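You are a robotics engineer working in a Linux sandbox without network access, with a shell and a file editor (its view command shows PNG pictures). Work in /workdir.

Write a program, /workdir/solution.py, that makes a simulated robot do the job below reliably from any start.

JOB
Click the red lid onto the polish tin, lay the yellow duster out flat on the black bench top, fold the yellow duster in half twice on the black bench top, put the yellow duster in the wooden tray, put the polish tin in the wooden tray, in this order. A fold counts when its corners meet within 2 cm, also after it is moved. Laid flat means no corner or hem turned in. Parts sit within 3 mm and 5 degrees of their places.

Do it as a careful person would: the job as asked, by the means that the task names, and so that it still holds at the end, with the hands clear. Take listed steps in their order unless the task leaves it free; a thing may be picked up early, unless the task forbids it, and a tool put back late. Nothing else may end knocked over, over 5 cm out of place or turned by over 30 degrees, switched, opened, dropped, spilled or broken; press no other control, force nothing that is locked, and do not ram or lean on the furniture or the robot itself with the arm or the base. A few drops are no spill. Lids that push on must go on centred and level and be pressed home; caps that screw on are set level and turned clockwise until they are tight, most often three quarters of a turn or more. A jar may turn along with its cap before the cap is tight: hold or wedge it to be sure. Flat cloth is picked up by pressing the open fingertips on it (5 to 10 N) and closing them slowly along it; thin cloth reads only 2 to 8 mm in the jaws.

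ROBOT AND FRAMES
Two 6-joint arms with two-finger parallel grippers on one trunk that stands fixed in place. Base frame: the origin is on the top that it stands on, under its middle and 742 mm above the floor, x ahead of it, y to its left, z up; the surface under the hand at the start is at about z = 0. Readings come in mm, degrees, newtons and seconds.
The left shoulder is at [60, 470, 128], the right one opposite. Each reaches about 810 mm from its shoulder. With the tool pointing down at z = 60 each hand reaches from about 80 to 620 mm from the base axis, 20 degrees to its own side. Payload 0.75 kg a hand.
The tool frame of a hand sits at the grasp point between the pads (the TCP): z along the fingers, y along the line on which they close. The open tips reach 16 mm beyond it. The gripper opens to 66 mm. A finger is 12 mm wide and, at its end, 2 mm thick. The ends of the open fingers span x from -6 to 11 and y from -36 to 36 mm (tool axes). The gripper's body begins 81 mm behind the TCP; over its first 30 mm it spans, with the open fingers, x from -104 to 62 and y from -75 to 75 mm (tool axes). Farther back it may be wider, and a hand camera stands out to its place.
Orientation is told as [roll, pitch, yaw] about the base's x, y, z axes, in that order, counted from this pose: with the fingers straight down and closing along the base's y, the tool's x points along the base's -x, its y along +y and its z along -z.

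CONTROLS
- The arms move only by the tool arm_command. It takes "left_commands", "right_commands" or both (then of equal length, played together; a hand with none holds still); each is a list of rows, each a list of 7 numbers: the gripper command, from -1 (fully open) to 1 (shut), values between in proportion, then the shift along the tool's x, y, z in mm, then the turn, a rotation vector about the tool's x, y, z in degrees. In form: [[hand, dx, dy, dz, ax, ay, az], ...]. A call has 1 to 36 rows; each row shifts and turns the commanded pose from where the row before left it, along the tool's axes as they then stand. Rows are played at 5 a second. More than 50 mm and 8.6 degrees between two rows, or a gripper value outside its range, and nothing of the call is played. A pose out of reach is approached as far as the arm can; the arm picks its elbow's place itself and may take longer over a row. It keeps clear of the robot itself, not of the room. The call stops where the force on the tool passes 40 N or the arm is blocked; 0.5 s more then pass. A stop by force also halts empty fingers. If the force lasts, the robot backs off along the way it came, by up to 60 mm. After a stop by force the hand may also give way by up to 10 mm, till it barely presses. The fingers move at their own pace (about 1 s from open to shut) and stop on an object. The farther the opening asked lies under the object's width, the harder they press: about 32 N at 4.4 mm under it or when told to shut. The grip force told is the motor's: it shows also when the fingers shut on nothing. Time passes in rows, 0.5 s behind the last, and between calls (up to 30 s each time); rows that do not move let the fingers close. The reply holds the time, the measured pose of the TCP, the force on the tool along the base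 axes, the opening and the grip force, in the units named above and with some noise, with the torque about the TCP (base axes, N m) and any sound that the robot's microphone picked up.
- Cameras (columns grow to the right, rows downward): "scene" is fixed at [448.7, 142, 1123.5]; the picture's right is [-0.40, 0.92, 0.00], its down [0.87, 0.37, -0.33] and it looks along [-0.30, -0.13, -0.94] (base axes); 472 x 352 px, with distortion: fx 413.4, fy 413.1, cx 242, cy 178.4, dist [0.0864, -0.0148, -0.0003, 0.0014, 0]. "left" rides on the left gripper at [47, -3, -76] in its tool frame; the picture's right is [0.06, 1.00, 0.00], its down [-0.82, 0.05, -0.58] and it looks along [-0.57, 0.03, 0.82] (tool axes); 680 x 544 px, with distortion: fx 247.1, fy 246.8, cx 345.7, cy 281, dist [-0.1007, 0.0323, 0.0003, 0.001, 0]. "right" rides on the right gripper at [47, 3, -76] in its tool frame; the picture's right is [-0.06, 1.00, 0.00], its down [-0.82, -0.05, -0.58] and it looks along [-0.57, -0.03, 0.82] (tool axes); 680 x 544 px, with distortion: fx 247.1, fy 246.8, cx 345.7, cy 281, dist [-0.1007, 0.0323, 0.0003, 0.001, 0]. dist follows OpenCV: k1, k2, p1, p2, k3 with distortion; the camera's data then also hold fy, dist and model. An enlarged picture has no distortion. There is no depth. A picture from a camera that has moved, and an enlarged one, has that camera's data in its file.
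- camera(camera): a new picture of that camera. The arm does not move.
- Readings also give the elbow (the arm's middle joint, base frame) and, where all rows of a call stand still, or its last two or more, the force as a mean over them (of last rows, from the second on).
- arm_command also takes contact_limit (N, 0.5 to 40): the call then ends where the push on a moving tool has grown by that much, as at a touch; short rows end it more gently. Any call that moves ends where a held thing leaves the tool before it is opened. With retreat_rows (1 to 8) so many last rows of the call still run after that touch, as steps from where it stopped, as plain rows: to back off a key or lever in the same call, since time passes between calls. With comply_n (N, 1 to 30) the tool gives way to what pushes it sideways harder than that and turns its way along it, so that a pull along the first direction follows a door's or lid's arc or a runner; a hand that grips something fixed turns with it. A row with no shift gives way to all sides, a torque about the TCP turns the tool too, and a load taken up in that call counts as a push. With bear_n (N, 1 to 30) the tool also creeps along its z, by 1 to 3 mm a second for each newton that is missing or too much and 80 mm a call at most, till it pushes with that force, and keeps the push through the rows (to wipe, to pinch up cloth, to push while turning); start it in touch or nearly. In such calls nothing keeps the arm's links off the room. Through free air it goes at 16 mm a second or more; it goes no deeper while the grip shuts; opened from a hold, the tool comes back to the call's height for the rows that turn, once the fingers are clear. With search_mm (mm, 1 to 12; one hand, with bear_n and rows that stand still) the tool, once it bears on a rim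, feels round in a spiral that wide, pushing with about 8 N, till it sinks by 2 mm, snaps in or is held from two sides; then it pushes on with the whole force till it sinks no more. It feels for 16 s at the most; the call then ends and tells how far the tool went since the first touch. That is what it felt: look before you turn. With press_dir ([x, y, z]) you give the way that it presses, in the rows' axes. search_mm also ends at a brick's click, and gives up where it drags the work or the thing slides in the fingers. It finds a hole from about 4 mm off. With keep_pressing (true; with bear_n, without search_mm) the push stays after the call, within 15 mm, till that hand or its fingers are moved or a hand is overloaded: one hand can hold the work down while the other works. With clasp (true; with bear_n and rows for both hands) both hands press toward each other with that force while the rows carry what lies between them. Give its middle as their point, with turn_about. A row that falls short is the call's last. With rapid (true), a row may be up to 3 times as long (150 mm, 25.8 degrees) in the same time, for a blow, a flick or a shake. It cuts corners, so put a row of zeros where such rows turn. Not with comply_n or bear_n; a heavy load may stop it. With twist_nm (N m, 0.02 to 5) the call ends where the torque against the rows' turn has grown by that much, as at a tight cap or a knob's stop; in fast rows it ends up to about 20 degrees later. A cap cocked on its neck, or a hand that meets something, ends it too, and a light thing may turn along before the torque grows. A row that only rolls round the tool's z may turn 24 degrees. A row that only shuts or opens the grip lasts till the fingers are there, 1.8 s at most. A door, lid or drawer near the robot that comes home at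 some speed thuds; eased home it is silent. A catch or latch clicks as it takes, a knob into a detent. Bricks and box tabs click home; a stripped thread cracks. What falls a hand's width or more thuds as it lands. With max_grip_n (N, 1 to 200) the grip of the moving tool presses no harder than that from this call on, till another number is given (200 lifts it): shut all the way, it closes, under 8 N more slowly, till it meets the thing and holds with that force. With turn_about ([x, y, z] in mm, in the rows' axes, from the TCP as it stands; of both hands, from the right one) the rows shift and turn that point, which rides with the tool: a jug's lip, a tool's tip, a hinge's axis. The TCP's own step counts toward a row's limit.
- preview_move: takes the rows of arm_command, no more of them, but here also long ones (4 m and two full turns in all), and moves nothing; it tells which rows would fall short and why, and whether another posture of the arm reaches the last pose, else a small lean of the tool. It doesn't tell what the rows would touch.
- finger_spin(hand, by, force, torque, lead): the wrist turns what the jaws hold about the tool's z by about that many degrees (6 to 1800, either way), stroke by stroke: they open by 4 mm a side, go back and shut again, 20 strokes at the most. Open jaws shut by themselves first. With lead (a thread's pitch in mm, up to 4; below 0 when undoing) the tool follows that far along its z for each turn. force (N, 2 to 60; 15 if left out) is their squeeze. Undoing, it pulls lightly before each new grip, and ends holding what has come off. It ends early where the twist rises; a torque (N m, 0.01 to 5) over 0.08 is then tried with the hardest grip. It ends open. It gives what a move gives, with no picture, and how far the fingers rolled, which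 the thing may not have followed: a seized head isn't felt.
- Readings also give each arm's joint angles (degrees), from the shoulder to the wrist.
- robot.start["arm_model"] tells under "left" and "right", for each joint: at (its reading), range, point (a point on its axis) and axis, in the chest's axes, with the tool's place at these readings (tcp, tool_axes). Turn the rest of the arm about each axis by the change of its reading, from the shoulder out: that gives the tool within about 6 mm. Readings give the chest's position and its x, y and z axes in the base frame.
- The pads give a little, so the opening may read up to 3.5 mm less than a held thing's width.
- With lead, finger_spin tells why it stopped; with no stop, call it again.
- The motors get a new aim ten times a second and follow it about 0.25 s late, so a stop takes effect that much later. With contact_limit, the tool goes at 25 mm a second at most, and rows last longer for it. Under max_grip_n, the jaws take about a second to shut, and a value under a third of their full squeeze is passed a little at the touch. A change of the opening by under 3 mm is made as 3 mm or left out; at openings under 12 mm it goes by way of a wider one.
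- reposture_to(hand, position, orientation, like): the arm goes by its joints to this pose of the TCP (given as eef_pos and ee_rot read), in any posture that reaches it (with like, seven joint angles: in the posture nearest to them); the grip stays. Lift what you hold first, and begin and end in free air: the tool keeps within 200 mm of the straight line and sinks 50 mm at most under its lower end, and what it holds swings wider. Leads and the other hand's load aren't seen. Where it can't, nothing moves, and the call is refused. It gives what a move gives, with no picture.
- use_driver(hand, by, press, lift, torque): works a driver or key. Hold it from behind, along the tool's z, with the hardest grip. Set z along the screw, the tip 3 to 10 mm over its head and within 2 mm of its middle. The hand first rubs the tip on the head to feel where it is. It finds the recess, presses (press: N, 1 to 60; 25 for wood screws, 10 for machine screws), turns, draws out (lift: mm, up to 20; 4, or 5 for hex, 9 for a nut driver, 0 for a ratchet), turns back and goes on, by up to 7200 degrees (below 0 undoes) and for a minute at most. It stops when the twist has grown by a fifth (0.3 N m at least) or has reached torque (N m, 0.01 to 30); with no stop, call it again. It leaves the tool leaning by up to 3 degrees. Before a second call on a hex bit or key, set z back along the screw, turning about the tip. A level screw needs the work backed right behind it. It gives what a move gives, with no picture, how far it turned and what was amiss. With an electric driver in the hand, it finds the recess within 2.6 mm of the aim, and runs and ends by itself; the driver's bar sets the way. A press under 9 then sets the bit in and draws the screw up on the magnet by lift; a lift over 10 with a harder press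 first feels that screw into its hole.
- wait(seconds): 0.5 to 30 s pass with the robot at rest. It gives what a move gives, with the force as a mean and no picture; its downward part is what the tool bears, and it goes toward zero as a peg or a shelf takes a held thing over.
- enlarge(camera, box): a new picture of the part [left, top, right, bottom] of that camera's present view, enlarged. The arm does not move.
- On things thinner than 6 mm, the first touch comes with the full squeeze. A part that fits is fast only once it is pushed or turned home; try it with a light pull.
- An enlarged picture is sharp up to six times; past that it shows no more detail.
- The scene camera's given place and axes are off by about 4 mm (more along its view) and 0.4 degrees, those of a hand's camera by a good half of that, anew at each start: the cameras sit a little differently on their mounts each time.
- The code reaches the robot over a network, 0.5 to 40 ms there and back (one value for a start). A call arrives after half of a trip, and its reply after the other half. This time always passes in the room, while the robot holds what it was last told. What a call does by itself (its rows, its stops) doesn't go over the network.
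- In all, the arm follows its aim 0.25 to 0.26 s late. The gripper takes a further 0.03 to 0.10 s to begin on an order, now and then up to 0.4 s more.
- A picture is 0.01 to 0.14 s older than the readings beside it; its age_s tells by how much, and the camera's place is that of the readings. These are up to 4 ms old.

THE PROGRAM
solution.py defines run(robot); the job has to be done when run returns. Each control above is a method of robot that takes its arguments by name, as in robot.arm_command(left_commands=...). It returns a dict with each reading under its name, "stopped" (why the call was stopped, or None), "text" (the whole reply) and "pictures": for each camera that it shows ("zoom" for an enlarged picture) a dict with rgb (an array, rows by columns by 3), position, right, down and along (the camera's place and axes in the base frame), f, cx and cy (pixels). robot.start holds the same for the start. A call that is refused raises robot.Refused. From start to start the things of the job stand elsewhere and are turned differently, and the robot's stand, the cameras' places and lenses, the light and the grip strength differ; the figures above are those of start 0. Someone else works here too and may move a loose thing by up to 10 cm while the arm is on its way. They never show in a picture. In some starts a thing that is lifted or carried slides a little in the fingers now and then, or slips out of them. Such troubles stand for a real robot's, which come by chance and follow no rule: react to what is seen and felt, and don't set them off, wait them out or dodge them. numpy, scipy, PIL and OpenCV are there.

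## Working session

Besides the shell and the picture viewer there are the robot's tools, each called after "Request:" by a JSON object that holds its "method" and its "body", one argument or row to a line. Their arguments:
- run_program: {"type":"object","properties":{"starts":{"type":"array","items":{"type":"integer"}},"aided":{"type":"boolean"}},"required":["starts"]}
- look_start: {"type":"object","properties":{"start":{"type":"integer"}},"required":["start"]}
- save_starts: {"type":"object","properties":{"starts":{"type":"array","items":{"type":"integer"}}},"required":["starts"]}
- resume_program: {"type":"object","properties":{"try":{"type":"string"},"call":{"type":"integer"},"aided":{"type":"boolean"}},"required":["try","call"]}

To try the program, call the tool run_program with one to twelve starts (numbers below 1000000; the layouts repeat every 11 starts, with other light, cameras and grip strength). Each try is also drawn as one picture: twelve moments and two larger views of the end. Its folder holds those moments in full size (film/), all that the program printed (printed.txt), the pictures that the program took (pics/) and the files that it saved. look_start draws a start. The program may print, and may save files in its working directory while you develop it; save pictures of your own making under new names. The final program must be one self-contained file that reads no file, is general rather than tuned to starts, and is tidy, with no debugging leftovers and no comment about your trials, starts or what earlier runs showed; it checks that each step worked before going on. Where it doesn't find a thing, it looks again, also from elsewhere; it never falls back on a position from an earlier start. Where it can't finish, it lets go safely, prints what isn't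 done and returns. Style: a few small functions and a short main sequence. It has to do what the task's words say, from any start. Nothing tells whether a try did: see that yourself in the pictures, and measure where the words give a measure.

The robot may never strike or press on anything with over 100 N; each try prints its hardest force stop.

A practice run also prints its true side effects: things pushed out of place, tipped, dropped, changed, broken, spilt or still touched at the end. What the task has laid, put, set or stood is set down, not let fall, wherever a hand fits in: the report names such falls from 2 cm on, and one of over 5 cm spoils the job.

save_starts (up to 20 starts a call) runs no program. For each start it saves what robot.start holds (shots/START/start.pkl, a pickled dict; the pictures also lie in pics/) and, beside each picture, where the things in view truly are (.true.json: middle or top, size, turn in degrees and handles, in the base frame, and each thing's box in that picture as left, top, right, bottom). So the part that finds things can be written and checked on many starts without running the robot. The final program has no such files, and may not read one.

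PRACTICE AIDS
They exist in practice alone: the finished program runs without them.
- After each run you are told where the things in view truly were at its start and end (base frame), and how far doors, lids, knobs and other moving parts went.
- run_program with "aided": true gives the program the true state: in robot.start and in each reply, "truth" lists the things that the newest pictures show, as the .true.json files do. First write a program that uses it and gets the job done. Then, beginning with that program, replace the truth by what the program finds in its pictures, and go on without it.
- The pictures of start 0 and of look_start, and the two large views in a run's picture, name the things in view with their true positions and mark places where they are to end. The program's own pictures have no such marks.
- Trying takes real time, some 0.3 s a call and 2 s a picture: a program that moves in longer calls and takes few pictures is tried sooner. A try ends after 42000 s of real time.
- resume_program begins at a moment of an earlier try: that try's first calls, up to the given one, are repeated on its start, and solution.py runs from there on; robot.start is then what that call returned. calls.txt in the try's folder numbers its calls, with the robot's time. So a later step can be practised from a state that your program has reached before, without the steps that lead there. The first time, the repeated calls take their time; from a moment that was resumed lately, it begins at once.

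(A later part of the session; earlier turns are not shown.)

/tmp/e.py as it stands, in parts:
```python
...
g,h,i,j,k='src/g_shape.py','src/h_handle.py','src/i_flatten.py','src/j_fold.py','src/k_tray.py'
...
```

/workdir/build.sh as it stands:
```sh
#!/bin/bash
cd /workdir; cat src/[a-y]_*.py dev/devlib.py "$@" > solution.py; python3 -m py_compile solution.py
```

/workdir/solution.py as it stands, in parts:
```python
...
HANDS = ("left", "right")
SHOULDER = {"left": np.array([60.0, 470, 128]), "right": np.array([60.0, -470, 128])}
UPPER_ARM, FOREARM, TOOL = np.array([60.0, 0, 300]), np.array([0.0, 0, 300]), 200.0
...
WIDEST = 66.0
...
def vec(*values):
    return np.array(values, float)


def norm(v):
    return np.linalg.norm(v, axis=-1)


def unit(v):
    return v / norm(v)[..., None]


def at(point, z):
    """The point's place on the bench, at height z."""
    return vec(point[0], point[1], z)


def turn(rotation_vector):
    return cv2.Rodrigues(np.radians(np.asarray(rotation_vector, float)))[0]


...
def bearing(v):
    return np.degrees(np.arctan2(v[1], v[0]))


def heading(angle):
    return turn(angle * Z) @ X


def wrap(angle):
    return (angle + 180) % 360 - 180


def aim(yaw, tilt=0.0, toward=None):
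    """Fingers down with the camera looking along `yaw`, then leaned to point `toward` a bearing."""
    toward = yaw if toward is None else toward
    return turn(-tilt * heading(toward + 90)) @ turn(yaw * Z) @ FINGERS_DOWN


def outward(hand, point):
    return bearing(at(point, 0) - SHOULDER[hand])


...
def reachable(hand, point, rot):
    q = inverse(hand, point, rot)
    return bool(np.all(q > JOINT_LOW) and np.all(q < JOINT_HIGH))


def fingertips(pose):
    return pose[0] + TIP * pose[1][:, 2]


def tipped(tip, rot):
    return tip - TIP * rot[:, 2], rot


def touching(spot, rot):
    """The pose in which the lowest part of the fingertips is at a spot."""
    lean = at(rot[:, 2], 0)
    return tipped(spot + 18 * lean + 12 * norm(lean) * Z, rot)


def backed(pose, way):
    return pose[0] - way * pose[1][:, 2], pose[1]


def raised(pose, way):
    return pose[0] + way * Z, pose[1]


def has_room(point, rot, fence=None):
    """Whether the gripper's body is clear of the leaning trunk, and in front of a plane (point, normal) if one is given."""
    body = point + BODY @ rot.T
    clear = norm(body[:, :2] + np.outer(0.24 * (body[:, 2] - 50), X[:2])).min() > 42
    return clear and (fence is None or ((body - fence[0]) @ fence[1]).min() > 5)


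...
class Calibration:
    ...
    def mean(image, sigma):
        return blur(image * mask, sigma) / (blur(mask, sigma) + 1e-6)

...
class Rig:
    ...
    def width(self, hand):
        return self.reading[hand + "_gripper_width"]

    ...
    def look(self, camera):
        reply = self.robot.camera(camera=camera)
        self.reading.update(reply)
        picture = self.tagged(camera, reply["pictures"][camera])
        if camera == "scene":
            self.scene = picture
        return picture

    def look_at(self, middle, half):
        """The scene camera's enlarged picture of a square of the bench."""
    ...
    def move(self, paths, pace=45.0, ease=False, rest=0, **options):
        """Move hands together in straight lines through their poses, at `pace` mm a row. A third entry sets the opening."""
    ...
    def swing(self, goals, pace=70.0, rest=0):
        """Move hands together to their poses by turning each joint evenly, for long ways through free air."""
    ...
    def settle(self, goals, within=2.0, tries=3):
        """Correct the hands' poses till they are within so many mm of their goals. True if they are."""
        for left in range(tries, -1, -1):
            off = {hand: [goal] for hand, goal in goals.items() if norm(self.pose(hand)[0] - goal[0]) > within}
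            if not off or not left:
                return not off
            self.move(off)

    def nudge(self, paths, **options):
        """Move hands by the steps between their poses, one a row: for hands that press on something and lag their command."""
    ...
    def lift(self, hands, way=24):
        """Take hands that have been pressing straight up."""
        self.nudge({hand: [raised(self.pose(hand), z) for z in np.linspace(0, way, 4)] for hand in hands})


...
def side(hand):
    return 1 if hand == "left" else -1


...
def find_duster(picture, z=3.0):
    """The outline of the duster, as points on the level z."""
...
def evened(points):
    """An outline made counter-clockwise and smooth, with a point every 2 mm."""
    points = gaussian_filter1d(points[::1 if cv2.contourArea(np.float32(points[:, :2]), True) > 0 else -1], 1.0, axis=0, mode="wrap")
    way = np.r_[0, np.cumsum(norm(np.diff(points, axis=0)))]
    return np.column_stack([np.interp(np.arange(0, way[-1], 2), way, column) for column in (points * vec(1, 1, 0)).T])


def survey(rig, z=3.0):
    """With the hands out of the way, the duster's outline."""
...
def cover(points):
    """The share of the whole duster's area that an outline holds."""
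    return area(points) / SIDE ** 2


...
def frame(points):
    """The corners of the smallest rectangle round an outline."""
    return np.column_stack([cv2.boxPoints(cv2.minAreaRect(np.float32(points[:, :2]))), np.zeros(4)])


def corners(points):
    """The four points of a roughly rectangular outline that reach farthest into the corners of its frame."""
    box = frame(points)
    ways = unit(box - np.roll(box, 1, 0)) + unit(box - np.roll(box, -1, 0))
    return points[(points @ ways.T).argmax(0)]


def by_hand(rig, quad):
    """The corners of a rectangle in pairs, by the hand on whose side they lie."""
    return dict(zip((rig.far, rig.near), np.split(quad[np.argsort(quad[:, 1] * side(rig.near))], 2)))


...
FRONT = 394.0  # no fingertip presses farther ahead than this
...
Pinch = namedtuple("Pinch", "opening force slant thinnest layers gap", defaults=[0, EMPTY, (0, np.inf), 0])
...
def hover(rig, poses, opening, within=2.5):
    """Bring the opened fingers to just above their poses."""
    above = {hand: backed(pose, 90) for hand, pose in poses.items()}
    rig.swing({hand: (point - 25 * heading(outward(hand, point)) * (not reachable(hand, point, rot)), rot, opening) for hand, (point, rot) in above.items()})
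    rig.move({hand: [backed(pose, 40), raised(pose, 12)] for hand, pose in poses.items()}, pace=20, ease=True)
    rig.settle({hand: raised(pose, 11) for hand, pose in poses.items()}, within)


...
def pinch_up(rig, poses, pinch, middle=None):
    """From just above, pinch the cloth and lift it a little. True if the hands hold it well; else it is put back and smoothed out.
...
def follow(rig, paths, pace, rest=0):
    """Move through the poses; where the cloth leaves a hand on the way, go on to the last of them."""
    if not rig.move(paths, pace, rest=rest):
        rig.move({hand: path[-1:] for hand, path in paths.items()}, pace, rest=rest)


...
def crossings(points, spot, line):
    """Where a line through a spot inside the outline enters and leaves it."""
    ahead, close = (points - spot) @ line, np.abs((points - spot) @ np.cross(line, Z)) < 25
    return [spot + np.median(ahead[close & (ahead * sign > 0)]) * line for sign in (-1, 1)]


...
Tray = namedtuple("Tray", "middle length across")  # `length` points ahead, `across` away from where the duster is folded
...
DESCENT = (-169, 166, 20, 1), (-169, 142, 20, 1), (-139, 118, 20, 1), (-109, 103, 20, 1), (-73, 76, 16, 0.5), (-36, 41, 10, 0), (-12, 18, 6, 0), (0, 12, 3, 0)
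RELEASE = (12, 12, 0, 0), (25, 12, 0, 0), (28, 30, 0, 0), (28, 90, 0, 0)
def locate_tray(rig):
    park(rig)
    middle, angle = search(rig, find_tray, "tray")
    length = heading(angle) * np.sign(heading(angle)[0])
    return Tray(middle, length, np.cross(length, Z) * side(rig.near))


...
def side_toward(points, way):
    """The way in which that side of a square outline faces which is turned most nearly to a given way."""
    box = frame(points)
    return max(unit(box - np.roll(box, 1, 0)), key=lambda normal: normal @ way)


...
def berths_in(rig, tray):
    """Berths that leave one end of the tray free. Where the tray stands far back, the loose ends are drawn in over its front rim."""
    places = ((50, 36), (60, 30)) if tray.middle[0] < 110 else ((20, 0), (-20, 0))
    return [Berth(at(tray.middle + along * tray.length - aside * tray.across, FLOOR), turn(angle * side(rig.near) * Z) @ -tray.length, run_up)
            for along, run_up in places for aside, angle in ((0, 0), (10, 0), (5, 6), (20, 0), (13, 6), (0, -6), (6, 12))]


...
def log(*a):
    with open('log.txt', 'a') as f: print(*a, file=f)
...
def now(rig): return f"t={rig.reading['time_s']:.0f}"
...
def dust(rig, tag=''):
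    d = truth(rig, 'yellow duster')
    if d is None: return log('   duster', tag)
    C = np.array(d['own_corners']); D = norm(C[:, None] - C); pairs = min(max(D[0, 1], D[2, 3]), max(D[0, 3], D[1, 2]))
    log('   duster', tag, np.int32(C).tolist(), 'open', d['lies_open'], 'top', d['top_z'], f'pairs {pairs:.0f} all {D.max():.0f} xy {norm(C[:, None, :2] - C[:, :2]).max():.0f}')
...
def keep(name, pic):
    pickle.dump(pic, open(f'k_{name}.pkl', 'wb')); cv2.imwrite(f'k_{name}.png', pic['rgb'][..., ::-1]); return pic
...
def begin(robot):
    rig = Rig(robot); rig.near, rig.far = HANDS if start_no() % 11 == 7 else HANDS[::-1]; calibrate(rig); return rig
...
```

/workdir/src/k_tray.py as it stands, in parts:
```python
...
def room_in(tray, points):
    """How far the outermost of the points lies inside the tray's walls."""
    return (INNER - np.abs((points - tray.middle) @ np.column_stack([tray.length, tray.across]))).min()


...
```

```bash
cd /workdir; cat dev/cached.py | cut -c1-200; cat dev/e29.py | cut -c1-220; awk '$2>288 && $2<293 || $2>324 && $2<329 || $2>360 && $2<366' runs/054_start210/calls.txt; sed -n 44,56p runs/054_start210/log.txt | cut -c1-250; cat dev/fake.py | cut -c1-200
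```

```text
@hooked('calibrate')
def _(old, rig):
    f = [x for x in sorted(glob.glob(f'/workdir/runs/*_start{start_no()}/cal.pkl')) if int(x.split('/')[3][:3]) >= 7]
    if f: rig.calibration = Calibration(pickle.load(open(f[-1], 'rb'))[1])
    else: old(rig); pickle.dump((None, rig.calibration.values), open('cal.pkl', 'wb'))
CAP = 1e9
@hooked('lay_down')
def _(old, rig, plan):
    if len(plan[rig.near][2]) != 7: return old(rig, plan)
    def pic(tag): keep(f'{N[0]:02d}{tag}', rig.look_at(at(rig.pose(rig.near)[0] + rig.pose(rig.far)[0], 0) / 2, 190)); dust(rig, tag + f' w={[rig.width(h) for h in HANDS]}')
    pic('up'); follow(rig, {hand: poses[1] for hand, poses in plan.items()}, 35, rest=3); pic('hangs')
    follow(rig, {hand: poses[2] for hand, poses in plan.items()}, 24); pic('down'); show(rig, 'down')
    rig.move({hand: poses[3] for hand, poses in plan.items()}, pace=16)
def previews(rig, points):
    for tx, ty, a in ((73, 220, 1), (78, 219, 5), (132, 213, 5), (188, 237, 17), (189, 247, 9)):
        L = heading(a); plan = plan_carry(rig, points, side_toward(points, -X), berths_in(rig, Tray(vec(tx, ty, 0), L, np.cross(L, Z) * side(rig.near))), 0)
        if not plan: log('no plan', tx); continue
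        rows = {}
        for hand in HANDS:
            P = [rig.read_pose(hand)] + [forward(hand, rig.calibration.joints_for(hand, *p[:2])) for p in plan[hand][1][-2:] + plan[hand][2] + plan[hand][3]]
            rows[hand + '_commands'] = [row(a, b, 0) for a, b in zip(P, P[1:])]
        log('preview', tx, ty, rig.robot.preview_move(**rows)['text'][:900])
def run(robot):
    rig = begin(robot); log('T', time.time())
    points = survey(rig); fold_once(rig, points); points = survey(rig, 6); fold_again(rig, points); points = survey(rig, 6)
    for k, berths in enumerate(([Berth(vec(252, -70, 0), -X, 0)], None, None)):
        if cover(points) > 0.29: break
        if berths is None:
            t = locate_tray(rig)
            if room_in(t, points.mean(0)) > 0: break
            berths = berths_in(rig, t._replace(middle=t.middle - 100 * X)); berths = [b._replace(middle=b.middle + 100 * X) for b in berths]
        plan = plan_carry(rig, points, side_toward(points, -X), berths, 4 * (k == 2)) or plan_carry(rig, points, side_toward(points, -X), berths_in(rig, t), 0)
        carry_duster(rig, plan, frame(points).mean(0)); points = survey(rig, 8)
    log('T', time.time())
223 290.1 s arm_command
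224 290.1 s camera
225 290.1 s enlarge
226 290.1 s camera
253 326.8 s arm_command
254 326.8 s camera
255 326.8 s enlarge
256 326.9 s camera
284 363.1 s arm_command
285 363.1 s camera
286 363.2 s enlarge
287 363.2 s camera
288 363.2 s camera
   duster LIE 10 t=290 cover=1.006 sides=[310.4 310.1 302.6 311.9] frame=[317.4 319. ] [[383, -328, 2], [71, -329, 1], [69, -16, 1], [383, -21, 5]] open 1.0 top 7.0 pairs 313 all 443 xy 443
   flaws [(384, -22, 7, True), (70, -19, 0, True), (66, -333, 2, True), (380, -336, 6, True)]
   flat? True
> fold_once t=290 . 0
   duster fold_once rocked t=302 tips [[227.5, -35.0, 3.5], [224.6, -326.1, 1.5]] w=[47.0, 46.5] [[383, -328, 2], [71, -329, 1], [70, -15, 1], [383, -21, 5]] open 1.0 top 7.0 pairs 313 all 443 xy 443
   duster fold_once slid t=310 tips [[224.7, -36.4, 3.5], [225.0, -325.6, 1.6]] w=[2.8, 2.5] [[365, -330, 2], [89, -332, 1], [87, -16, 1], [364, -19, 5]] open 0.89 top 26.0 pairs 277 all 419 xy 419
   pinch t=311 (47, 10, 0, 0.7, (0, inf), 0) True left at [226.3 -28.9] closing -0 lean 0 w=2.5 right at [ 224.6 -326.9] closing 180 lean 0 w=2.5
   duster fold_once lifted t=311 tips [[222.3, -29.5, 7.4], [219.8, -329.6, 17.6]] w=[2.5, 2.5] [[360, -330, 2], [84, -331, 1], [86, -16, 1], [363, -23, 5]] open 0.88 top 32.0 pairs 277 all 417 xy 417
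   duster hang w=[2.5, 2.5] [[385, -224, 23], [382, -225, 21], [72, -254, 35], [80, -254, 31]] open 0.08 top 182.0 pairs 9 all 315 xy 314
   duster fold_once down t=320 tips [[84.8, -43.6, 18.7], [383.3, -33.7, 16.1]] w=[2.5, 2.5] [[391, -166, 1], [395, -169, 3], [81, -180, 2], [82, -172, 1]] open 0.5 top 30.0 pairs 8 all 314 xy 314
< fold_once True
   duster LIE 11 t=327 cover=0.503 sides=[315.9 152.9 310.6 152.1] frame=[319.8 158.4] [[392, -164, 1], [396, -167, 3], [82, -178, 2], [83, -171, 1]] open 0.51 top 16.0 pairs 7 all 314 xy 314
   accepted True
"""dry run: an ideal arm without physics, to catch coding errors and poses out of reach"""
import pickle, sys, os, runpy, numpy as np, json, glob
os.makedirs('/tmp/dry_start%s'%sys.argv[1],exist_ok=True); os.chdir('/tmp/dry_start%s'%sys.argv[1]); open('log.txt','w')
S=runpy.run_path('/workdir/solution.py'); G=S['run'].__globals__; globals().update({k:v for k,v in G.items() if not k.startswith('__')})
class Fake:
    class Refused(Exception): pass
    def __init__(s,n):
        s.start=pickle.load(open(f'/workdir/shots/{n}/start.pkl','rb')); s.T=json.load(open(f'/workdir/shots/{n}/pics/000_scene.true.json'))['things']
        s.r=dict(s.start); s.r.update(text='heard: snap',stopped=None); s.P={h:(vec(*s.r[h+'_eef_pos']),Rotation.from_euler('xyz',s.r[h+'_ee_rot'],degrees=True).as_matrix()@FINGERS_DOWN) for h in HAND
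    def arm_command(s,rapid=False,**k):
        s.n+=1; json.dumps(k)
        for h in HANDS:
            rows=k.get(h+'_commands')
            if not rows: continue
            assert len(rows)<=36; p,R=s.P[h]; assert not (rapid and 'bear_n' in k)
            for r in rows:
                assert norm(vec(*r[1:4]))<=(150 if rapid else 50) and norm(vec(*r[4:]))<=(25.8 if rapid else 8.6),r
                p=p+R@r[1:4]; R=R@turn(r[4:]); q=inverse(h,p,R,s.q[h][3])
                if np.any(q<vec(-174,-104,16,-174,-104,-174)) or np.any(q>vec(172,70,170,172,125,172)) or np.abs(q-s.q[h]).max()>35: print('call',s.n,'t',round(s.r['time_s'],1),h,'LIMIT',p,q,s.q[h])
                if not has_room(p,R): print('t',round(s.r['time_s'],1),h,'TRUNK',p)
                s.q[h]=q
            s.P[h]=p,R; n=len(rows); m=-1 if h=='left' else 1
            s.r.update({h+'_eef_pos':p.tolist(),h+'_ee_rot':Rotation.from_matrix(R@FINGERS_DOWN).as_euler('xyz',degrees=True).tolist(),h+'_joint angles':[m*q[0],q[1],0,q[2],m*q[3],q[4],m*q[5]],h+'_gri
        s.r['time_s']+=n*0.2+0.5; return dict(s.r)
    def camera(s,camera): return dict(s.r)
    def wait(s,seconds): s.r['time_s']+=seconds; return dict(s.r)
    def enlarge(s,camera,box): return {'pictures':{'zoom':s.start['pictures'][camera]}}
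f=Fake(int(sys.argv[1])); where={t['name']:vec(*t.get('centre',t.get('top',[0,0,0]))) for t in f.T}; s=1 if int(sys.argv[1])%11==7 else -1
G['calibrate']=lambda rig:None; Rig.PLAY=np.zeros(6)
G['undisturbed']=lambda *a:True
G['find_round']=lambda pic,thing,*a,**k:(at(where.get('polish tin lid' if thing.name=='red lid' else 'polish tin',vec(300,300*s,0)),thing.top),thing.radius)
G['lid_in_hand']=lambda rig,hand,pic,held:held
old_down=G['set_down']
def set_down(rig,hand,spot,h): old_down(rig,hand,spot,h); where['polish tin']=spot
G['set_down']=set_down
old_pack=G['pack_tin']
def rect(c,w,h,a=0):
    Q=[c+turn(a*Z)@vec(i*w/2,j*h/2,0) for i,j in((1,1),(-1,1),(-1,-1),(1,-1))]
    return evened(np.concatenate([np.linspace(Q[k-1],Q[k],120,endpoint=False) for k in range(4)]))
heap=rect(at(where['yellow duster'],0),110,200); tray=G['locate_tray'](type('R',(Rig,),{'near':'left' if s>0 else 'right'})(Fake(int(sys.argv[1]))))
seq=[heap,heap,rect(vec(240,170*s,0),90,280,10),rect(vec(240,170*s,0),230,290,20),rect(vec(235,170*s,0),310,310,3),rect(vec(233,92*s,0),312,155,2),rect(vec(252,70*s,0),157,157,-2)]
seq+=[rect(tray.middle+35*tray.length,157,157,bearing(tray.length))]+[rect(tray.middle+78*tray.length-37*tray.across,150,150,bearing(tray.length))]*7
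def survey(rig,z=3):
    park(rig,rest=2); f.thick=3 if len(seq)>7 else 55; log('survey',now(rig),len(seq)); return seq.pop(0)
G['survey']=survey
if len(sys.argv)>2:
    rng=np.random.default_rng(1)
    seq=[pickle.load(open(x,'rb'))[0] for d in sys.argv[2:] for x in sorted(glob.glob('/workdir/runs/'+d+'/t_*lie.pkl'))]
    def survey(rig,z=3):
        park(rig,rest=2); f.thick=rng.choice([3,3,3,3,3,1.2,6.5]); log('survey',now(rig),len(seq)); G['PATIENCE']=G['CAP']=1e9
        if not seq: raise Trouble('end of replay')
        return seq.pop(0).copy()
    G['survey']=survey
G['run'](f); print('time',round(f.r['time_s']),'calls',f.n,'left',len(seq))
```

```bash
cd /workdir; cat > dev/e32.py <<'E'
CAP = 1e9
V = dict(opening=42, force=21, margin=8, short=0, tau=45, over=27, tilt=20)
def snap(rig, tag, cameras=(), half=170):
    for c in cameras: keep(f'{N[0]:02d}{tag}_{c}', rig.look(c))
    if cameras: keep(f'{N[0]:02d}{tag}_zoom', rig.look_at(at(rig.pose('left')[0] + rig.pose('right')[0], 0) / 2, half))
    rig.look('scene'); dust(rig, f"{tag} {now(rig)} tips {[np.round(fingertips(rig.pose(h)), 1).tolist() for h in HANDS]} w={[rig.width(h) for h in HANDS]}")
def holding(hand, tip, way, lean, tilt=0):
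    yaw = bearing(way) - 90 * side(hand) * np.sign(way[0])
    return touching(tip, turn(tilt * np.cross(Z, way)) @ aim(yaw, lean))
def turn_over(rig, points):
    s, pinch = side(rig.near), Pinch(V['opening'], V['force'], 28, layers=(0, np.inf))
    front, rear = ({hand: pick(pair, key=lambda c: c[0]) for hand, pair in by_hand(rig, corners(points)).items()} for pick in (max, min))
    way = unit(rear[rig.near] - front[rig.near]); out = np.cross(way, Z) * s
    grips = {}
    for hand, inset in ((rig.far, -10), (rig.near, 12)):
        spot = front[hand] - inset * out + V['margin'] * way
        grips[hand] = spot + (max(0, spot[0] - FRONT + 4) + pinch.opening) * way
    poses = {hand: holding(hand, grip - pinch.opening / 2 * way, way, 30) for hand, grip in grips.items()}
    log('turn_over', front, rear, grips)
    hover(rig, poses, pinch.opening, 1.5)
    held = pinch_up(rig, poses, pinch, points.mean(0)); snap(rig, 'lifted', HANDS)
    if not held: return False
    draw = max(0, 140 - rear[rig.near][0])
    rig.move({hand: [holding(hand, grip + 35 * Z, way, 30), holding(hand, grip - draw * way + 35 * Z, way, 30)] for hand, grip in grips.items()}, pace=16, rest=1)
    tail = evened(find_duster(keep(f'{N[0]:02d}tail', rig.look_at((rear[rig.near] + rear[rig.far]) / 2 - (draw + 30) * way, 130))))
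    target = tail[(tail @ (way + out)).argmax()]; snap(rig, 'drawn'); log('   target', target)
    ends = {hand: target + ((grip - front[rig.near]) @ out) * out - ((grip - front[rig.near]) @ way + V['short']) * way for hand, grip in grips.items()}
    starts = {hand: grip - draw * way for hand, grip in grips.items()}
    def stage(course): return {hand: [(*holding(hand, starts[hand] + share * (ends[hand] - starts[hand]) + ahead * way + z * Z, way, 30, tilt * V['tilt']), width) for share, ahead, z, tilt, width in course] for hand in HANDS}
    rig.move(stage([(0.15, 0, 72, 0, 0), (0.45, 0, 95, 0.3, 0)]), pace=16); snap(rig, 'apex', HANDS[:1])
    rig.move(stage([(0.72, 0, 65, 0.7, 0), (0.93, 0, 26, 1, 0), (1, 0, 13, 1, 0)]), pace=14); snap(rig, 'down', HANDS[:1]); log('   ends', ends)
    rig.move(stage([(1, 11, 13, 0.6, 30), (1, 25, 13, 0.2, 66)]), pace=12); snap(rig, 'open', HANDS[:1])
    rig.move(stage([(1, 32, 30, 0, 66), (1, 32, 90, 0, 66)]), pace=16)
    return True
def steer(rig, hand, start, goal, twist):
    yaw, steps = outward(hand, goal) - twist / 2, int(max(norm(goal - start) / 12, abs(twist) / 7)) + 2
    path = [tipped(start + share * (goal - start) + 4 * Z, aim(yaw + share * twist)) for share in np.r_[0, 0, 0, 0, np.linspace(0, 1, steps), 1, 1]]
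    hover(rig, {hand: raised(path[0], 8)}, WIDEST, 6)
    rig.move({hand: [path[0]]}, pace=8); rig.nudge({hand: path}, bear_n=5); rig.lift([hand], 60)
def carrier(hand, grip, way, end, end_way, run_up, lean, tau):
    """grip: where the lower fingertip comes to be"""
    def pose(tip, way, tilt, width=0.0):
        rot = turn(tilt * np.cross(Z, way)) @ aim(bearing(way) - 90 * side(hand) * np.sign(way[0]), lean)
        return (*tipped(tip + width / 2 * rot[:, 1] * np.sign(rot[2, 1]), rot), width)
    reach = [pose(grip + ahead * way + z * Z, way, tau, width) for ahead, z, width in ((50, 60, 66), (50, -24, 66), (10, -24, 66), (10, 8, 66), (0, 9, 66), (0, 9, 44), (0, 9, 22), (0, 9, 0))]
    up = [pose(grip + ahead * way + z * Z, way, tilt) for ahead, z, tilt in ((-5, 50, tau * 0.8), (-40, 120, tau * 0.3), (-70, 176, 0))]
    down = [pose(end + (ahead - share * run_up) * end_way + (z + 6) * Z, end_way, tilt) for ahead, z, tilt, share in DESCENT + RELEASE]
    poses = reach + up + down
    if not all(reachable(hand, *p[:2]) and has_room(*p[:2]) and 105 < norm((backed(p, TOOL)[0] - SHOULDER[hand])[:2]) and norm(backed(p, TOOL)[0] - SHOULDER[hand]) < 598 for p in poses): return None
    return reach, up + down[:1], down[1:-4], [(*p[:2], width) for p, width in zip(down[-4:], (30, 56, 56, 56))]
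def plan_edge(rig, points, tray):
    way, middle, holds = side_toward(points, X), frame(points).mean(0), {}
    for hand, inset in ((rig.far, 24), (rig.near, 28)):
        out = np.cross(Z, way) * side(hand)
        edge = crossings(points, crossings(points, middle, way)[1] - 32 * way, out)[1]
        spot = edge - inset * out; holds[hand] = spot + (398 - spot[0]) / way[0] * way
    for tau in (V['tau'], 40, 35):
        for near, far in sorted(((a, b) for a in range(23, 54, 3) for b in range(11, 48, 3) if a + b >= 61), key=lambda l: max(l) + 0.1 * sum(l)):
            for berth in berths_in(rig, tray):
                twist = turn(wrap(bearing(-berth.way) - bearing(way)) * Z)
                ends = {hand: berth.middle + (lambda v: v - 2 * (v @ berth.way) * berth.way)(twist @ (hold - middle)) for hand, hold in holds.items()}
                plans = {hand: carrier(hand, holds[hand], way, ends[hand], berth.way, berth.run_up, near if hand == rig.near else far, tau) for hand in HANDS}
                if all(plans.values()): log('   edge plan', tau, near, far, berth, holds); return plans
def off_the_edge(rig, points, crease):
    s = side(rig.near)
    for _ in range(3):
        middle, crease = frame(points).mean(0), side_toward(points, crease)
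        edge = crossings(points, middle, crease)[1]; twist = wrap(-bearing(crease))
        log('   edge', edge, twist)
        if abs(edge[0] - 400 - V['over']) < 5 and abs(twist) < 4 and abs(middle[1] - 55 * s) < 15: break
        if abs(twist) > 100: goal, twist = vec(270, 90 * s, 0), (twist if abs(twist) < 170 else 170)
        else: goal = vec(400 + V['over'] - norm(edge - middle), 55 * s, 0)
        back = -15 * crease
        steer(rig, rig.near, middle + back, goal + turn(twist * Z) @ back, twist); crease = turn(twist * Z) @ crease
        points = survey(rig, 6)
    plans = plan_edge(rig, points, locate_tray(rig))
    if not plans: return log('no plan')
    rig.swing({hand: plan[0][0] for hand, plan in plans.items()})
    rig.move({hand: plan[0][1:2] for hand, plan in plans.items()}, pace=20, ease=True); rig.settle({hand: plan[0][1] for hand, plan in plans.items()}); snap(rig, 'before', HANDS)
    rig.move({hand: plan[0][2:3] for hand, plan in plans.items()}, pace=10); snap(rig, 'under', HANDS)
    rig.move({hand: plan[0][3:5] for hand, plan in plans.items()}, pace=8); snap(rig, 'raised', HANDS)
    rig.move({hand: plan[0][5:] for hand, plan in plans.items()}, pace=6, rest=2); snap(rig, 'shut', HANDS)
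    follow(rig, {hand: plan[1] for hand, plan in plans.items()}, 28, rest=3); snap(rig, 'hang', HANDS[:1])
    follow(rig, {hand: plan[2] for hand, plan in plans.items()}, 24); snap(rig, 'down')
    rig.move({hand: plan[3] for hand, plan in plans.items()}, pace=16)
    return survey(rig, 10)
def run(robot):
    rig = begin(robot); log('T', time.time(), V)
    points = survey(rig, 6); crease = -X
    if cover(points) > 0.4:
        turn_over(rig, points); points = survey(rig, 6); crease = X
    if cover(points) < 0.3: off_the_edge(rig, points, crease)
    log('T', time.time())
E
cat > /tmp/reach.py <<'E'
import runpy,os,sys
os.makedirs('/tmp/dry_start16',exist_ok=True); os.chdir('/tmp/dry_start16')
S=runpy.run_path('/workdir/solution.py'); G=S['run'].__globals__; globals().update({k:v for k,v in G.items() if not k.startswith('__')})
G['log']=lambda *a: print(*a)
def rect(c,w,h,a=0):
    Q=[c+turn(a*Z)@vec(i*w/2,j*h/2,0) for i,j in((1,1),(-1,1),(-1,-1),(1,-1))]
    return evened(np.concatenate([np.linspace(Q[k-1],Q[k],120,endpoint=False) for k in range(4)]))
for x,y,a in ((218,224,6),(145,232,7),(203,213,-4),(78,219,5),(213,179,-5),(188,237,17),(73,220,1),(235,-248,-7),(132,213,5),(206,222,14),(189,247,9)):
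    rig=type('R',(),dict(near='right' if y>0 else 'left',far='left' if y>0 else 'right')); s=side(rig.near); L=heading(a)
    print(x,y,a,end=' '); p=plan_edge(rig,rect(vec(349,55*s,0),156,156),Tray(vec(x,y,0),L,np.cross(L,Z)*s))
    if not p: print('none')
E
./build.sh dev/cached.py dev/e32.py && python3 /tmp/reach.py | cut -c1-200
```

```text
218 224 6    edge plan 45 38 41 Berth(middle=array([238.5, 220.1,   6. ]), way=array([-1. ,  0.1,  0. ]), run_up=0) {'left': array([398.,  -1.,   0.]), 'right': array([ 398., -105.,    0.])}
145 232 7 none
203 213 -4    edge plan 45 26 41 Berth(middle=array([182.6, 208.4,   6. ]), way=array([-1. ,  0.3,  0. ]), run_up=0) {'left': array([398.,  -1.,   0.]), 'right': array([ 398., -105.,    0.])}
78 219 5 none
213 179 -5    edge plan 45 23 41 Berth(middle=array([232.1, 167.3,   6. ]), way=array([-1. ,  0.1,  0. ]), run_up=0) {'left': array([398.,  -1.,   0.]), 'right': array([ 398., -105.,    0.])}
188 237 17 none
73 220 1 none
235 -248 -7    edge plan 45 47 41 Berth(middle=array([ 255.6, -244.5,    6. ]), way=array([-1. , -0.1,  0. ]), run_up=0) {'right': array([398.,   1.,   0.]), 'left': array([398., 105.,   0.])}
132 213 5 none
206 222 14    edge plan 40 41 38 Berth(middle=array([226.9, 221. ,   6. ]), way=array([-1., -0.,  0.]), run_up=0) {'left': array([398.,  -1.,   0.]), 'right': array([ 398., -105.,    0.])}
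189 247 9 none
```

```bash
cd /workdir; python3 - <<'E'
import re
s=open('/tmp/reach.py').read()
s=s[:s.index("    print(x,y,a,end=' ')")]+'''    tray=Tray(vec(x,y,0),L,np.cross(L,Z)*s)
    room=[yc for yc in range(-70,61,5) if min(-room_in(tray,p) for p in rect(vec(349,-yc*s,0),156,156)[::4])>20]
    print(x,y,a,'max yc',max(room))
    for yc in sorted({min(max(room),v) for v in (-30,0,30)}):
        print('    ',yc,end=' '); p=plan_edge(rig,rect(vec(349,-yc*s,0),156,156),tray)
        if not p: print('none')
'''
open('/tmp/reach.py','w').write(s)
E
python3 /tmp/reach.py | cut -c1-140
```

```text
218 224 6 max yc 15
     -30    edge plan 45 32 35 Berth(middle=array([198.7, 215.9,   6. ]), way=array([-1. ,  0.1,  0. ]), run_up=0) {'left': array([398.,  24
     0    edge plan 45 32 32 Berth(middle=array([198.7, 215.9,   6. ]), way=array([-1. ,  0.1,  0. ]), run_up=0) {'left': array([398.,  54.,
     15    edge plan 45 35 29 Berth(middle=array([198.6, 216.9,   6. ]), way=array([-1.,  0.,  0.]), run_up=0) {'left': array([398.,  69.,  
145 232 7 max yc 35
     -30    edge plan 35 38 29 Berth(middle=array([167.3, 214.6,   6. ]), way=array([-1. , -0.1,  0. ]), run_up=0) {'left': array([398.,  24
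     0    edge plan 40 38 29 Berth(middle=array([167.3, 214.6,   6. ]), way=array([-1. , -0.1,  0. ]), run_up=0) {'left': array([398.,  54.,
     30    edge plan 45 38 26 Berth(middle=array([167.3, 214.6,   6. ]), way=array([-1. , -0.1,  0. ]), run_up=0) {'left': array([398.,  84.
203 213 -4 max yc -10
     -30    edge plan 45 26 35 Berth(middle=array([181.7, 194.4,   6. ]), way=array([-1. ,  0.1,  0. ]), run_up=0) {'left': array([398.,  24
     -10    edge plan 45 29 32 Berth(middle=array([221.6, 191.7,   6. ]), way=array([-1. ,  0.1,  0. ]), run_up=0) {'left': array([398.,  44
78 219 5 max yc 60
     -30 none
     0    edge plan 35 38 23 Berth(middle=array([128.3, 217.4,   6. ]), way=array([-1. ,  0.1,  0. ]), run_up=36) {'left': array([398.,  54.
     30    edge plan 40 38 23 Berth(middle=array([128.3, 217.4,   6. ]), way=array([-1. ,  0.1,  0. ]), run_up=36) {'left': array([398.,  84
213 179 -5 max yc -50
     -50    edge plan 45 23 41 Berth(middle=array([232.1, 167.3,   6. ]), way=array([-1. ,  0.1,  0. ]), run_up=0) {'left': array([398.,   4
188 237 17 max yc 45
     -30    edge plan 40 47 32 Berth(middle=array([174.7, 212. ,   6. ]), way=array([-1. , -0.3,  0. ]), run_up=0) {'left': array([398.,  24
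     0    edge plan 45 47 32 Berth(middle=array([174.7, 212. ,   6. ]), way=array([-1. , -0.3,  0. ]), run_up=0) {'left': array([398.,  54.,
     30    edge plan 45 38 26 Berth(middle=array([170.6, 225.4,   6. ]), way=array([-1. , -0.1,  0. ]), run_up=0) {'left': array([398.,  84.
73 220 1 max yc 60
     -30 none
     0    edge plan 35 38 23 Berth(middle=array([123.1, 214.9,   6. ]), way=array([-1. ,  0.2,  0. ]), run_up=36) {'left': array([398.,  54.
     30    edge plan 40 38 23 Berth(middle=array([123.1, 214.9,   6. ]), way=array([-1. ,  0.2,  0. ]), run_up=36) {'left': array([398.,  84
235 -248 -7 max yc 40
     -30    edge plan 45 41 35 Berth(middle=array([ 215.9, -239.6,    6. ]), way=array([-1. , -0.1,  0. ]), run_up=0) {'right': array([398.,
     0    edge plan 45 41 32 Berth(middle=array([ 215.9, -239.6,    6. ]), way=array([-1. , -0.1,  0. ]), run_up=0) {'right': array([398., -
     30    edge plan 45 41 26 Berth(middle=array([ 215.9, -239.6,    6. ]), way=array([-1. , -0.1,  0. ]), run_up=0) {'right': array([398., 
132 213 5 max yc 10
     -30    edge plan 35 38 29 Berth(middle=array([151.9, 214.7,   6. ]), way=array([-1. , -0.2,  0. ]), run_up=0) {'left': array([398.,  24
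     0    edge plan 40 38 29 Berth(middle=array([151.9, 214.7,   6. ]), way=array([-1. , -0.2,  0. ]), run_up=0) {'left': array([398.,  54.,
     10    edge plan 45 38 29 Berth(middle=array([151.9, 214.7,   6. ]), way=array([-1. , -0.2,  0. ]), run_up=0) {'left': array([398.,  64.
206 222 14 max yc 20
     -30    edge plan 45 41 35 Berth(middle=array([226.9, 221. ,   6. ]), way=array([-1., -0.,  0.]), run_up=0) {'left': array([398.,  24., 
     0    edge plan 45 38 32 Berth(middle=array([187.8, 212.3,   6. ]), way=array([-1. , -0.1,  0. ]), run_up=0) {'left': array([398.,  54.,
     20    edge plan 45 35 29 Berth(middle=array([188. , 211.3,   6. ]), way=array([-1., -0.,  0.]), run_up=0) {'left': array([398.,  74.,  
189 247 9 max yc 45
     -30    edge plan 35 50 29 Berth(middle=array([211.9, 230.4,   6. ]), way=array([-1. , -0.2,  0. ]), run_up=0) {'left': array([398.,  24
     0    edge plan 40 50 29 Berth(middle=array([211.9, 230.4,   6. ]), way=array([-1. , -0.2,  0. ]), run_up=0) {'left': array([398.,  54.,
     30    edge plan 45 41 26 Berth(middle=array([172.4, 224.1,   6. ]), way=array([-1. , -0.2,  0. ]), run_up=0) {'left': array([398.,  84.
```

```bash
cd /workdir && wc -l src/*.py dev/e32.py && cat dev/e32.py
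```

```text
  242 src/a_geometry.py
  124 src/b_calib.py
  141 src/c_rig.py
   63 src/d_setup.py
  103 src/e_find.py
  157 src/f_tin.py
  135 src/g_shape.py
  205 src/h_handle.py
  214 src/i_flatten.py
   73 src/j_fold.py
  108 src/k_tray.py
   40 src/l_main.py
   93 dev/e32.py
 1698 total
CAP = 1e9
V = dict(opening=42, force=21, margin=8, short=0, tau=45, over=27, tilt=20)
def snap(rig, tag, cameras=(), half=170):
    for c in cameras: keep(f'{N[0]:02d}{tag}_{c}', rig.look(c))
    if cameras: keep(f'{N[0]:02d}{tag}_zoom', rig.look_at(at(rig.pose('left')[0] + rig.pose('right')[0], 0) / 2, half))
    rig.look('scene'); dust(rig, f"{tag} {now(rig)} tips {[np.round(fingertips(rig.pose(h)), 1).tolist() for h in HANDS]} w={[rig.width(h) for h in HANDS]}")
def holding(hand, tip, way, lean, tilt=0):
    yaw = bearing(way) - 90 * side(hand) * np.sign(way[0])
    return touching(tip, turn(tilt * np.cross(Z, way)) @ aim(yaw, lean))
def turn_over(rig, points):
    s, pinch = side(rig.near), Pinch(V['opening'], V['force'], 28, layers=(0, np.inf))
    front, rear = ({hand: pick(pair, key=lambda c: c[0]) for hand, pair in by_hand(rig, corners(points)).items()} for pick in (max, min))
    way = unit(rear[rig.near] - front[rig.near]); out = np.cross(way, Z) * s
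    grips = {}
    for hand, inset in ((rig.far, -10), (rig.near, 12)):
        spot = front[hand] - inset * out + V['margin'] * way
        grips[hand] = spot + (max(0, spot[0] - FRONT + 4) + pinch.opening) * way
    poses = {hand: holding(hand, grip - pinch.opening / 2 * way, way, 30) for hand, grip in grips.items()}
    log('turn_over', front, rear, grips)
    hover(rig, poses, pinch.opening, 1.5)
    held = pinch_up(rig, poses, pinch, points.mean(0)); snap(rig, 'lifted', HANDS)
    if not held: return False
    draw = max(0, 140 - rear[rig.near][0])
    rig.move({hand: [holding(hand, grip + 35 * Z, way, 30), holding(hand, grip - draw * way + 35 * Z, way, 30)] for hand, grip in grips.items()}, pace=16, rest=1)
    tail = evened(find_duster(keep(f'{N[0]:02d}tail', rig.look_at((rear[rig.near] + rear[rig.far]) / 2 - (draw + 30) * way, 130))))
    target = tail[(tail @ (way + out)).argmax()]; snap(rig, 'drawn'); log('   target', target)
    ends = {hand: target + ((grip - front[rig.near]) @ out) * out - ((grip - front[rig.near]) @ way + V['short']) * way for hand, grip in grips.items()}
    starts = {hand: grip - draw * way for hand, grip in grips.items()}
    def stage(course): return {hand: [(*holding(hand, starts[hand] + share * (ends[hand] - starts[hand]) + ahead * way + z * Z, way, 30, tilt * V['tilt']), width) for share, ahead, z, tilt, width in course] for hand in HANDS}
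    rig.move(stage([(0.15, 0, 72, 0, 0), (0.45, 0, 95, 0.3, 0)]), pace=16); snap(rig, 'apex', HANDS[:1])
    rig.move(stage([(0.72, 0, 65, 0.7, 0), (0.93, 0, 26, 1, 0), (1, 0, 13, 1, 0)]), pace=14); snap(rig, 'down', HANDS[:1]); log('   ends', ends)
    rig.move(stage([(1, 11, 13, 0.6, 30), (1, 25, 13, 0.2, 66)]), pace=12); snap(rig, 'open', HANDS[:1])
    rig.move(stage([(1, 32, 30, 0, 66), (1, 32, 90, 0, 66)]), pace=16)
    return True
def steer(rig, hand, start, goal, twist):
    yaw, steps = outward(hand, goal) - twist / 2, int(max(norm(goal - start) / 12, abs(twist) / 7)) + 2
    path = [tipped(start + share * (goal - start) + 4 * Z, aim(yaw + share * twist)) for share in np.r_[0, 0, 0, 0, np.linspace(0, 1, steps), 1, 1]]
    hover(rig, {hand: raised(path[0], 8)}, WIDEST, 6)
    rig.move({hand: [path[0]]}, pace=8); rig.nudge({hand: path}, bear_n=5); rig.lift([hand], 60)
def carrier(hand, grip, way, end, end_way, run_up, lean, tau):
    """grip: where the lower fingertip comes to be"""
    def pose(tip, way, tilt, width=0.0):
        rot = turn(tilt * np.cross(Z, way)) @ aim(bearing(way) - 90 * side(hand) * np.sign(way[0]), lean)
        return (*tipped(tip + width / 2 * rot[:, 1] * np.sign(rot[2, 1]), rot), width)
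    reach = [pose(grip + ahead * way + z * Z, way, tau, width) for ahead, z, width in ((50, 60, 66), (50, -24, 66), (10, -24, 66), (10, 8, 66), (0, 9, 66), (0, 9, 44), (0, 9, 22), (0, 9, 0))]
    up = [pose(grip + ahead * way + z * Z, way, tilt) for ahead, z, tilt in ((-5, 50, tau * 0.8), (-40, 120, tau * 0.3), (-70, 176, 0))]
    down = [pose(end + (ahead - share * run_up) * end_way + (z + 6) * Z, end_way, tilt) for ahead, z, tilt, share in DESCENT + RELEASE]
    poses = reach + up + down
    if not all(reachable(hand, *p[:2]) and has_room(*p[:2]) and 105 < norm((backed(p, TOOL)[0] - SHOULDER[hand])[:2]) and norm(backed(p, TOOL)[0] - SHOULDER[hand]) < 598 for p in poses): return None
    return reach, up + down[:1], down[1:-4], [(*p[:2], width) for p, width in zip(down[-4:], (30, 56, 56, 56))]
def plan_edge(rig, points, tray):
    way, middle, holds = side_toward(points, X), frame(points).mean(0), {}
    for hand, inset in ((rig.far, 24), (rig.near, 28)):
        out = np.cross(Z, way) * side(hand)
        edge = crossings(points, crossings(points, middle, way)[1] - 32 * way, out)[1]
        spot = edge - inset * out; holds[hand] = spot + (398 - spot[0]) / way[0] * way
    for tau in (V['tau'], 40, 35):
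        for near, far in sorted(((a, b) for a in range(23, 54, 3) for b in range(11, 48, 3) if a + b >= 61), key=lambda l: max(l) + 0.1 * sum(l)):
            for berth in berths_in(rig, tray):
                twist = turn(wrap(bearing(-berth.way) - bearing(way)) * Z)
                ends = {hand: berth.middle + (lambda v: v - 2 * (v @ berth.way) * berth.way)(twist @ (hold - middle)) for hand, hold in holds.items()}
                plans = {hand: carrier(hand, holds[hand], way, ends[hand], berth.way, berth.run_up, near if hand == rig.near else far, tau) for hand in HANDS}
                if all(plans.values()): log('   edge plan', tau, near, far, berth, holds); return plans
def off_the_edge(rig, points, crease):
    s = side(rig.near)
    for _ in range(3):
        middle, crease = frame(points).mean(0), side_toward(points, crease)
        edge = crossings(points, middle, crease)[1]; twist = wrap(-bearing(crease))
        log('   edge', edge, twist)
        if abs(edge[0] - 400 - V['over']) < 5 and abs(twist) < 4 and abs(middle[1] - 55 * s) < 15: break
        if abs(twist) > 100: goal, twist = vec(270, 90 * s, 0), (twist if abs(twist) < 170 else 170)
        else: goal = vec(400 + V['over'] - norm(edge - middle), 55 * s, 0)
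        back = -15 * crease
        steer(rig, rig.near, middle + back, goal + turn(twist * Z) @ back, twist); crease = turn(twist * Z) @ crease
        points = survey(rig, 6)
    plans = plan_edge(rig, points, locate_tray(rig))
    if not plans: return log('no plan')
    rig.swing({hand: plan[0][0] for hand, plan in plans.items()})
    rig.move({hand: plan[0][1:2] for hand, plan in plans.items()}, pace=20, ease=True); rig.settle({hand: plan[0][1] for hand, plan in plans.items()}); snap(rig, 'before', HANDS)
    rig.move({hand: plan[0][2:3] for hand, plan in plans.items()}, pace=10); snap(rig, 'under', HANDS)
    rig.move({hand: plan[0][3:5] for hand, plan in plans.items()}, pace=8); snap(rig, 'raised', HANDS)
    rig.move({hand: plan[0][5:] for hand, plan in plans.items()}, pace=6, rest=2); snap(rig, 'shut', HANDS)
    follow(rig, {hand: plan[1] for hand, plan in plans.items()}, 28, rest=3); snap(rig, 'hang', HANDS[:1])
    follow(rig, {hand: plan[2] for hand, plan in plans.items()}, 24); snap(rig, 'down')
    rig.move({hand: plan[3] for hand, plan in plans.items()}, pace=16)
    return survey(rig, 10)
def run(robot):
    rig = begin(robot); log('T', time.time(), V)
    points = survey(rig, 6); crease = -X
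    if cover(points) > 0.4:
        turn_over(rig, points); points = survey(rig, 6); crease = X
    if cover(points) < 0.3: off_the_edge(rig, points, crease)
    log('T', time.time())
```

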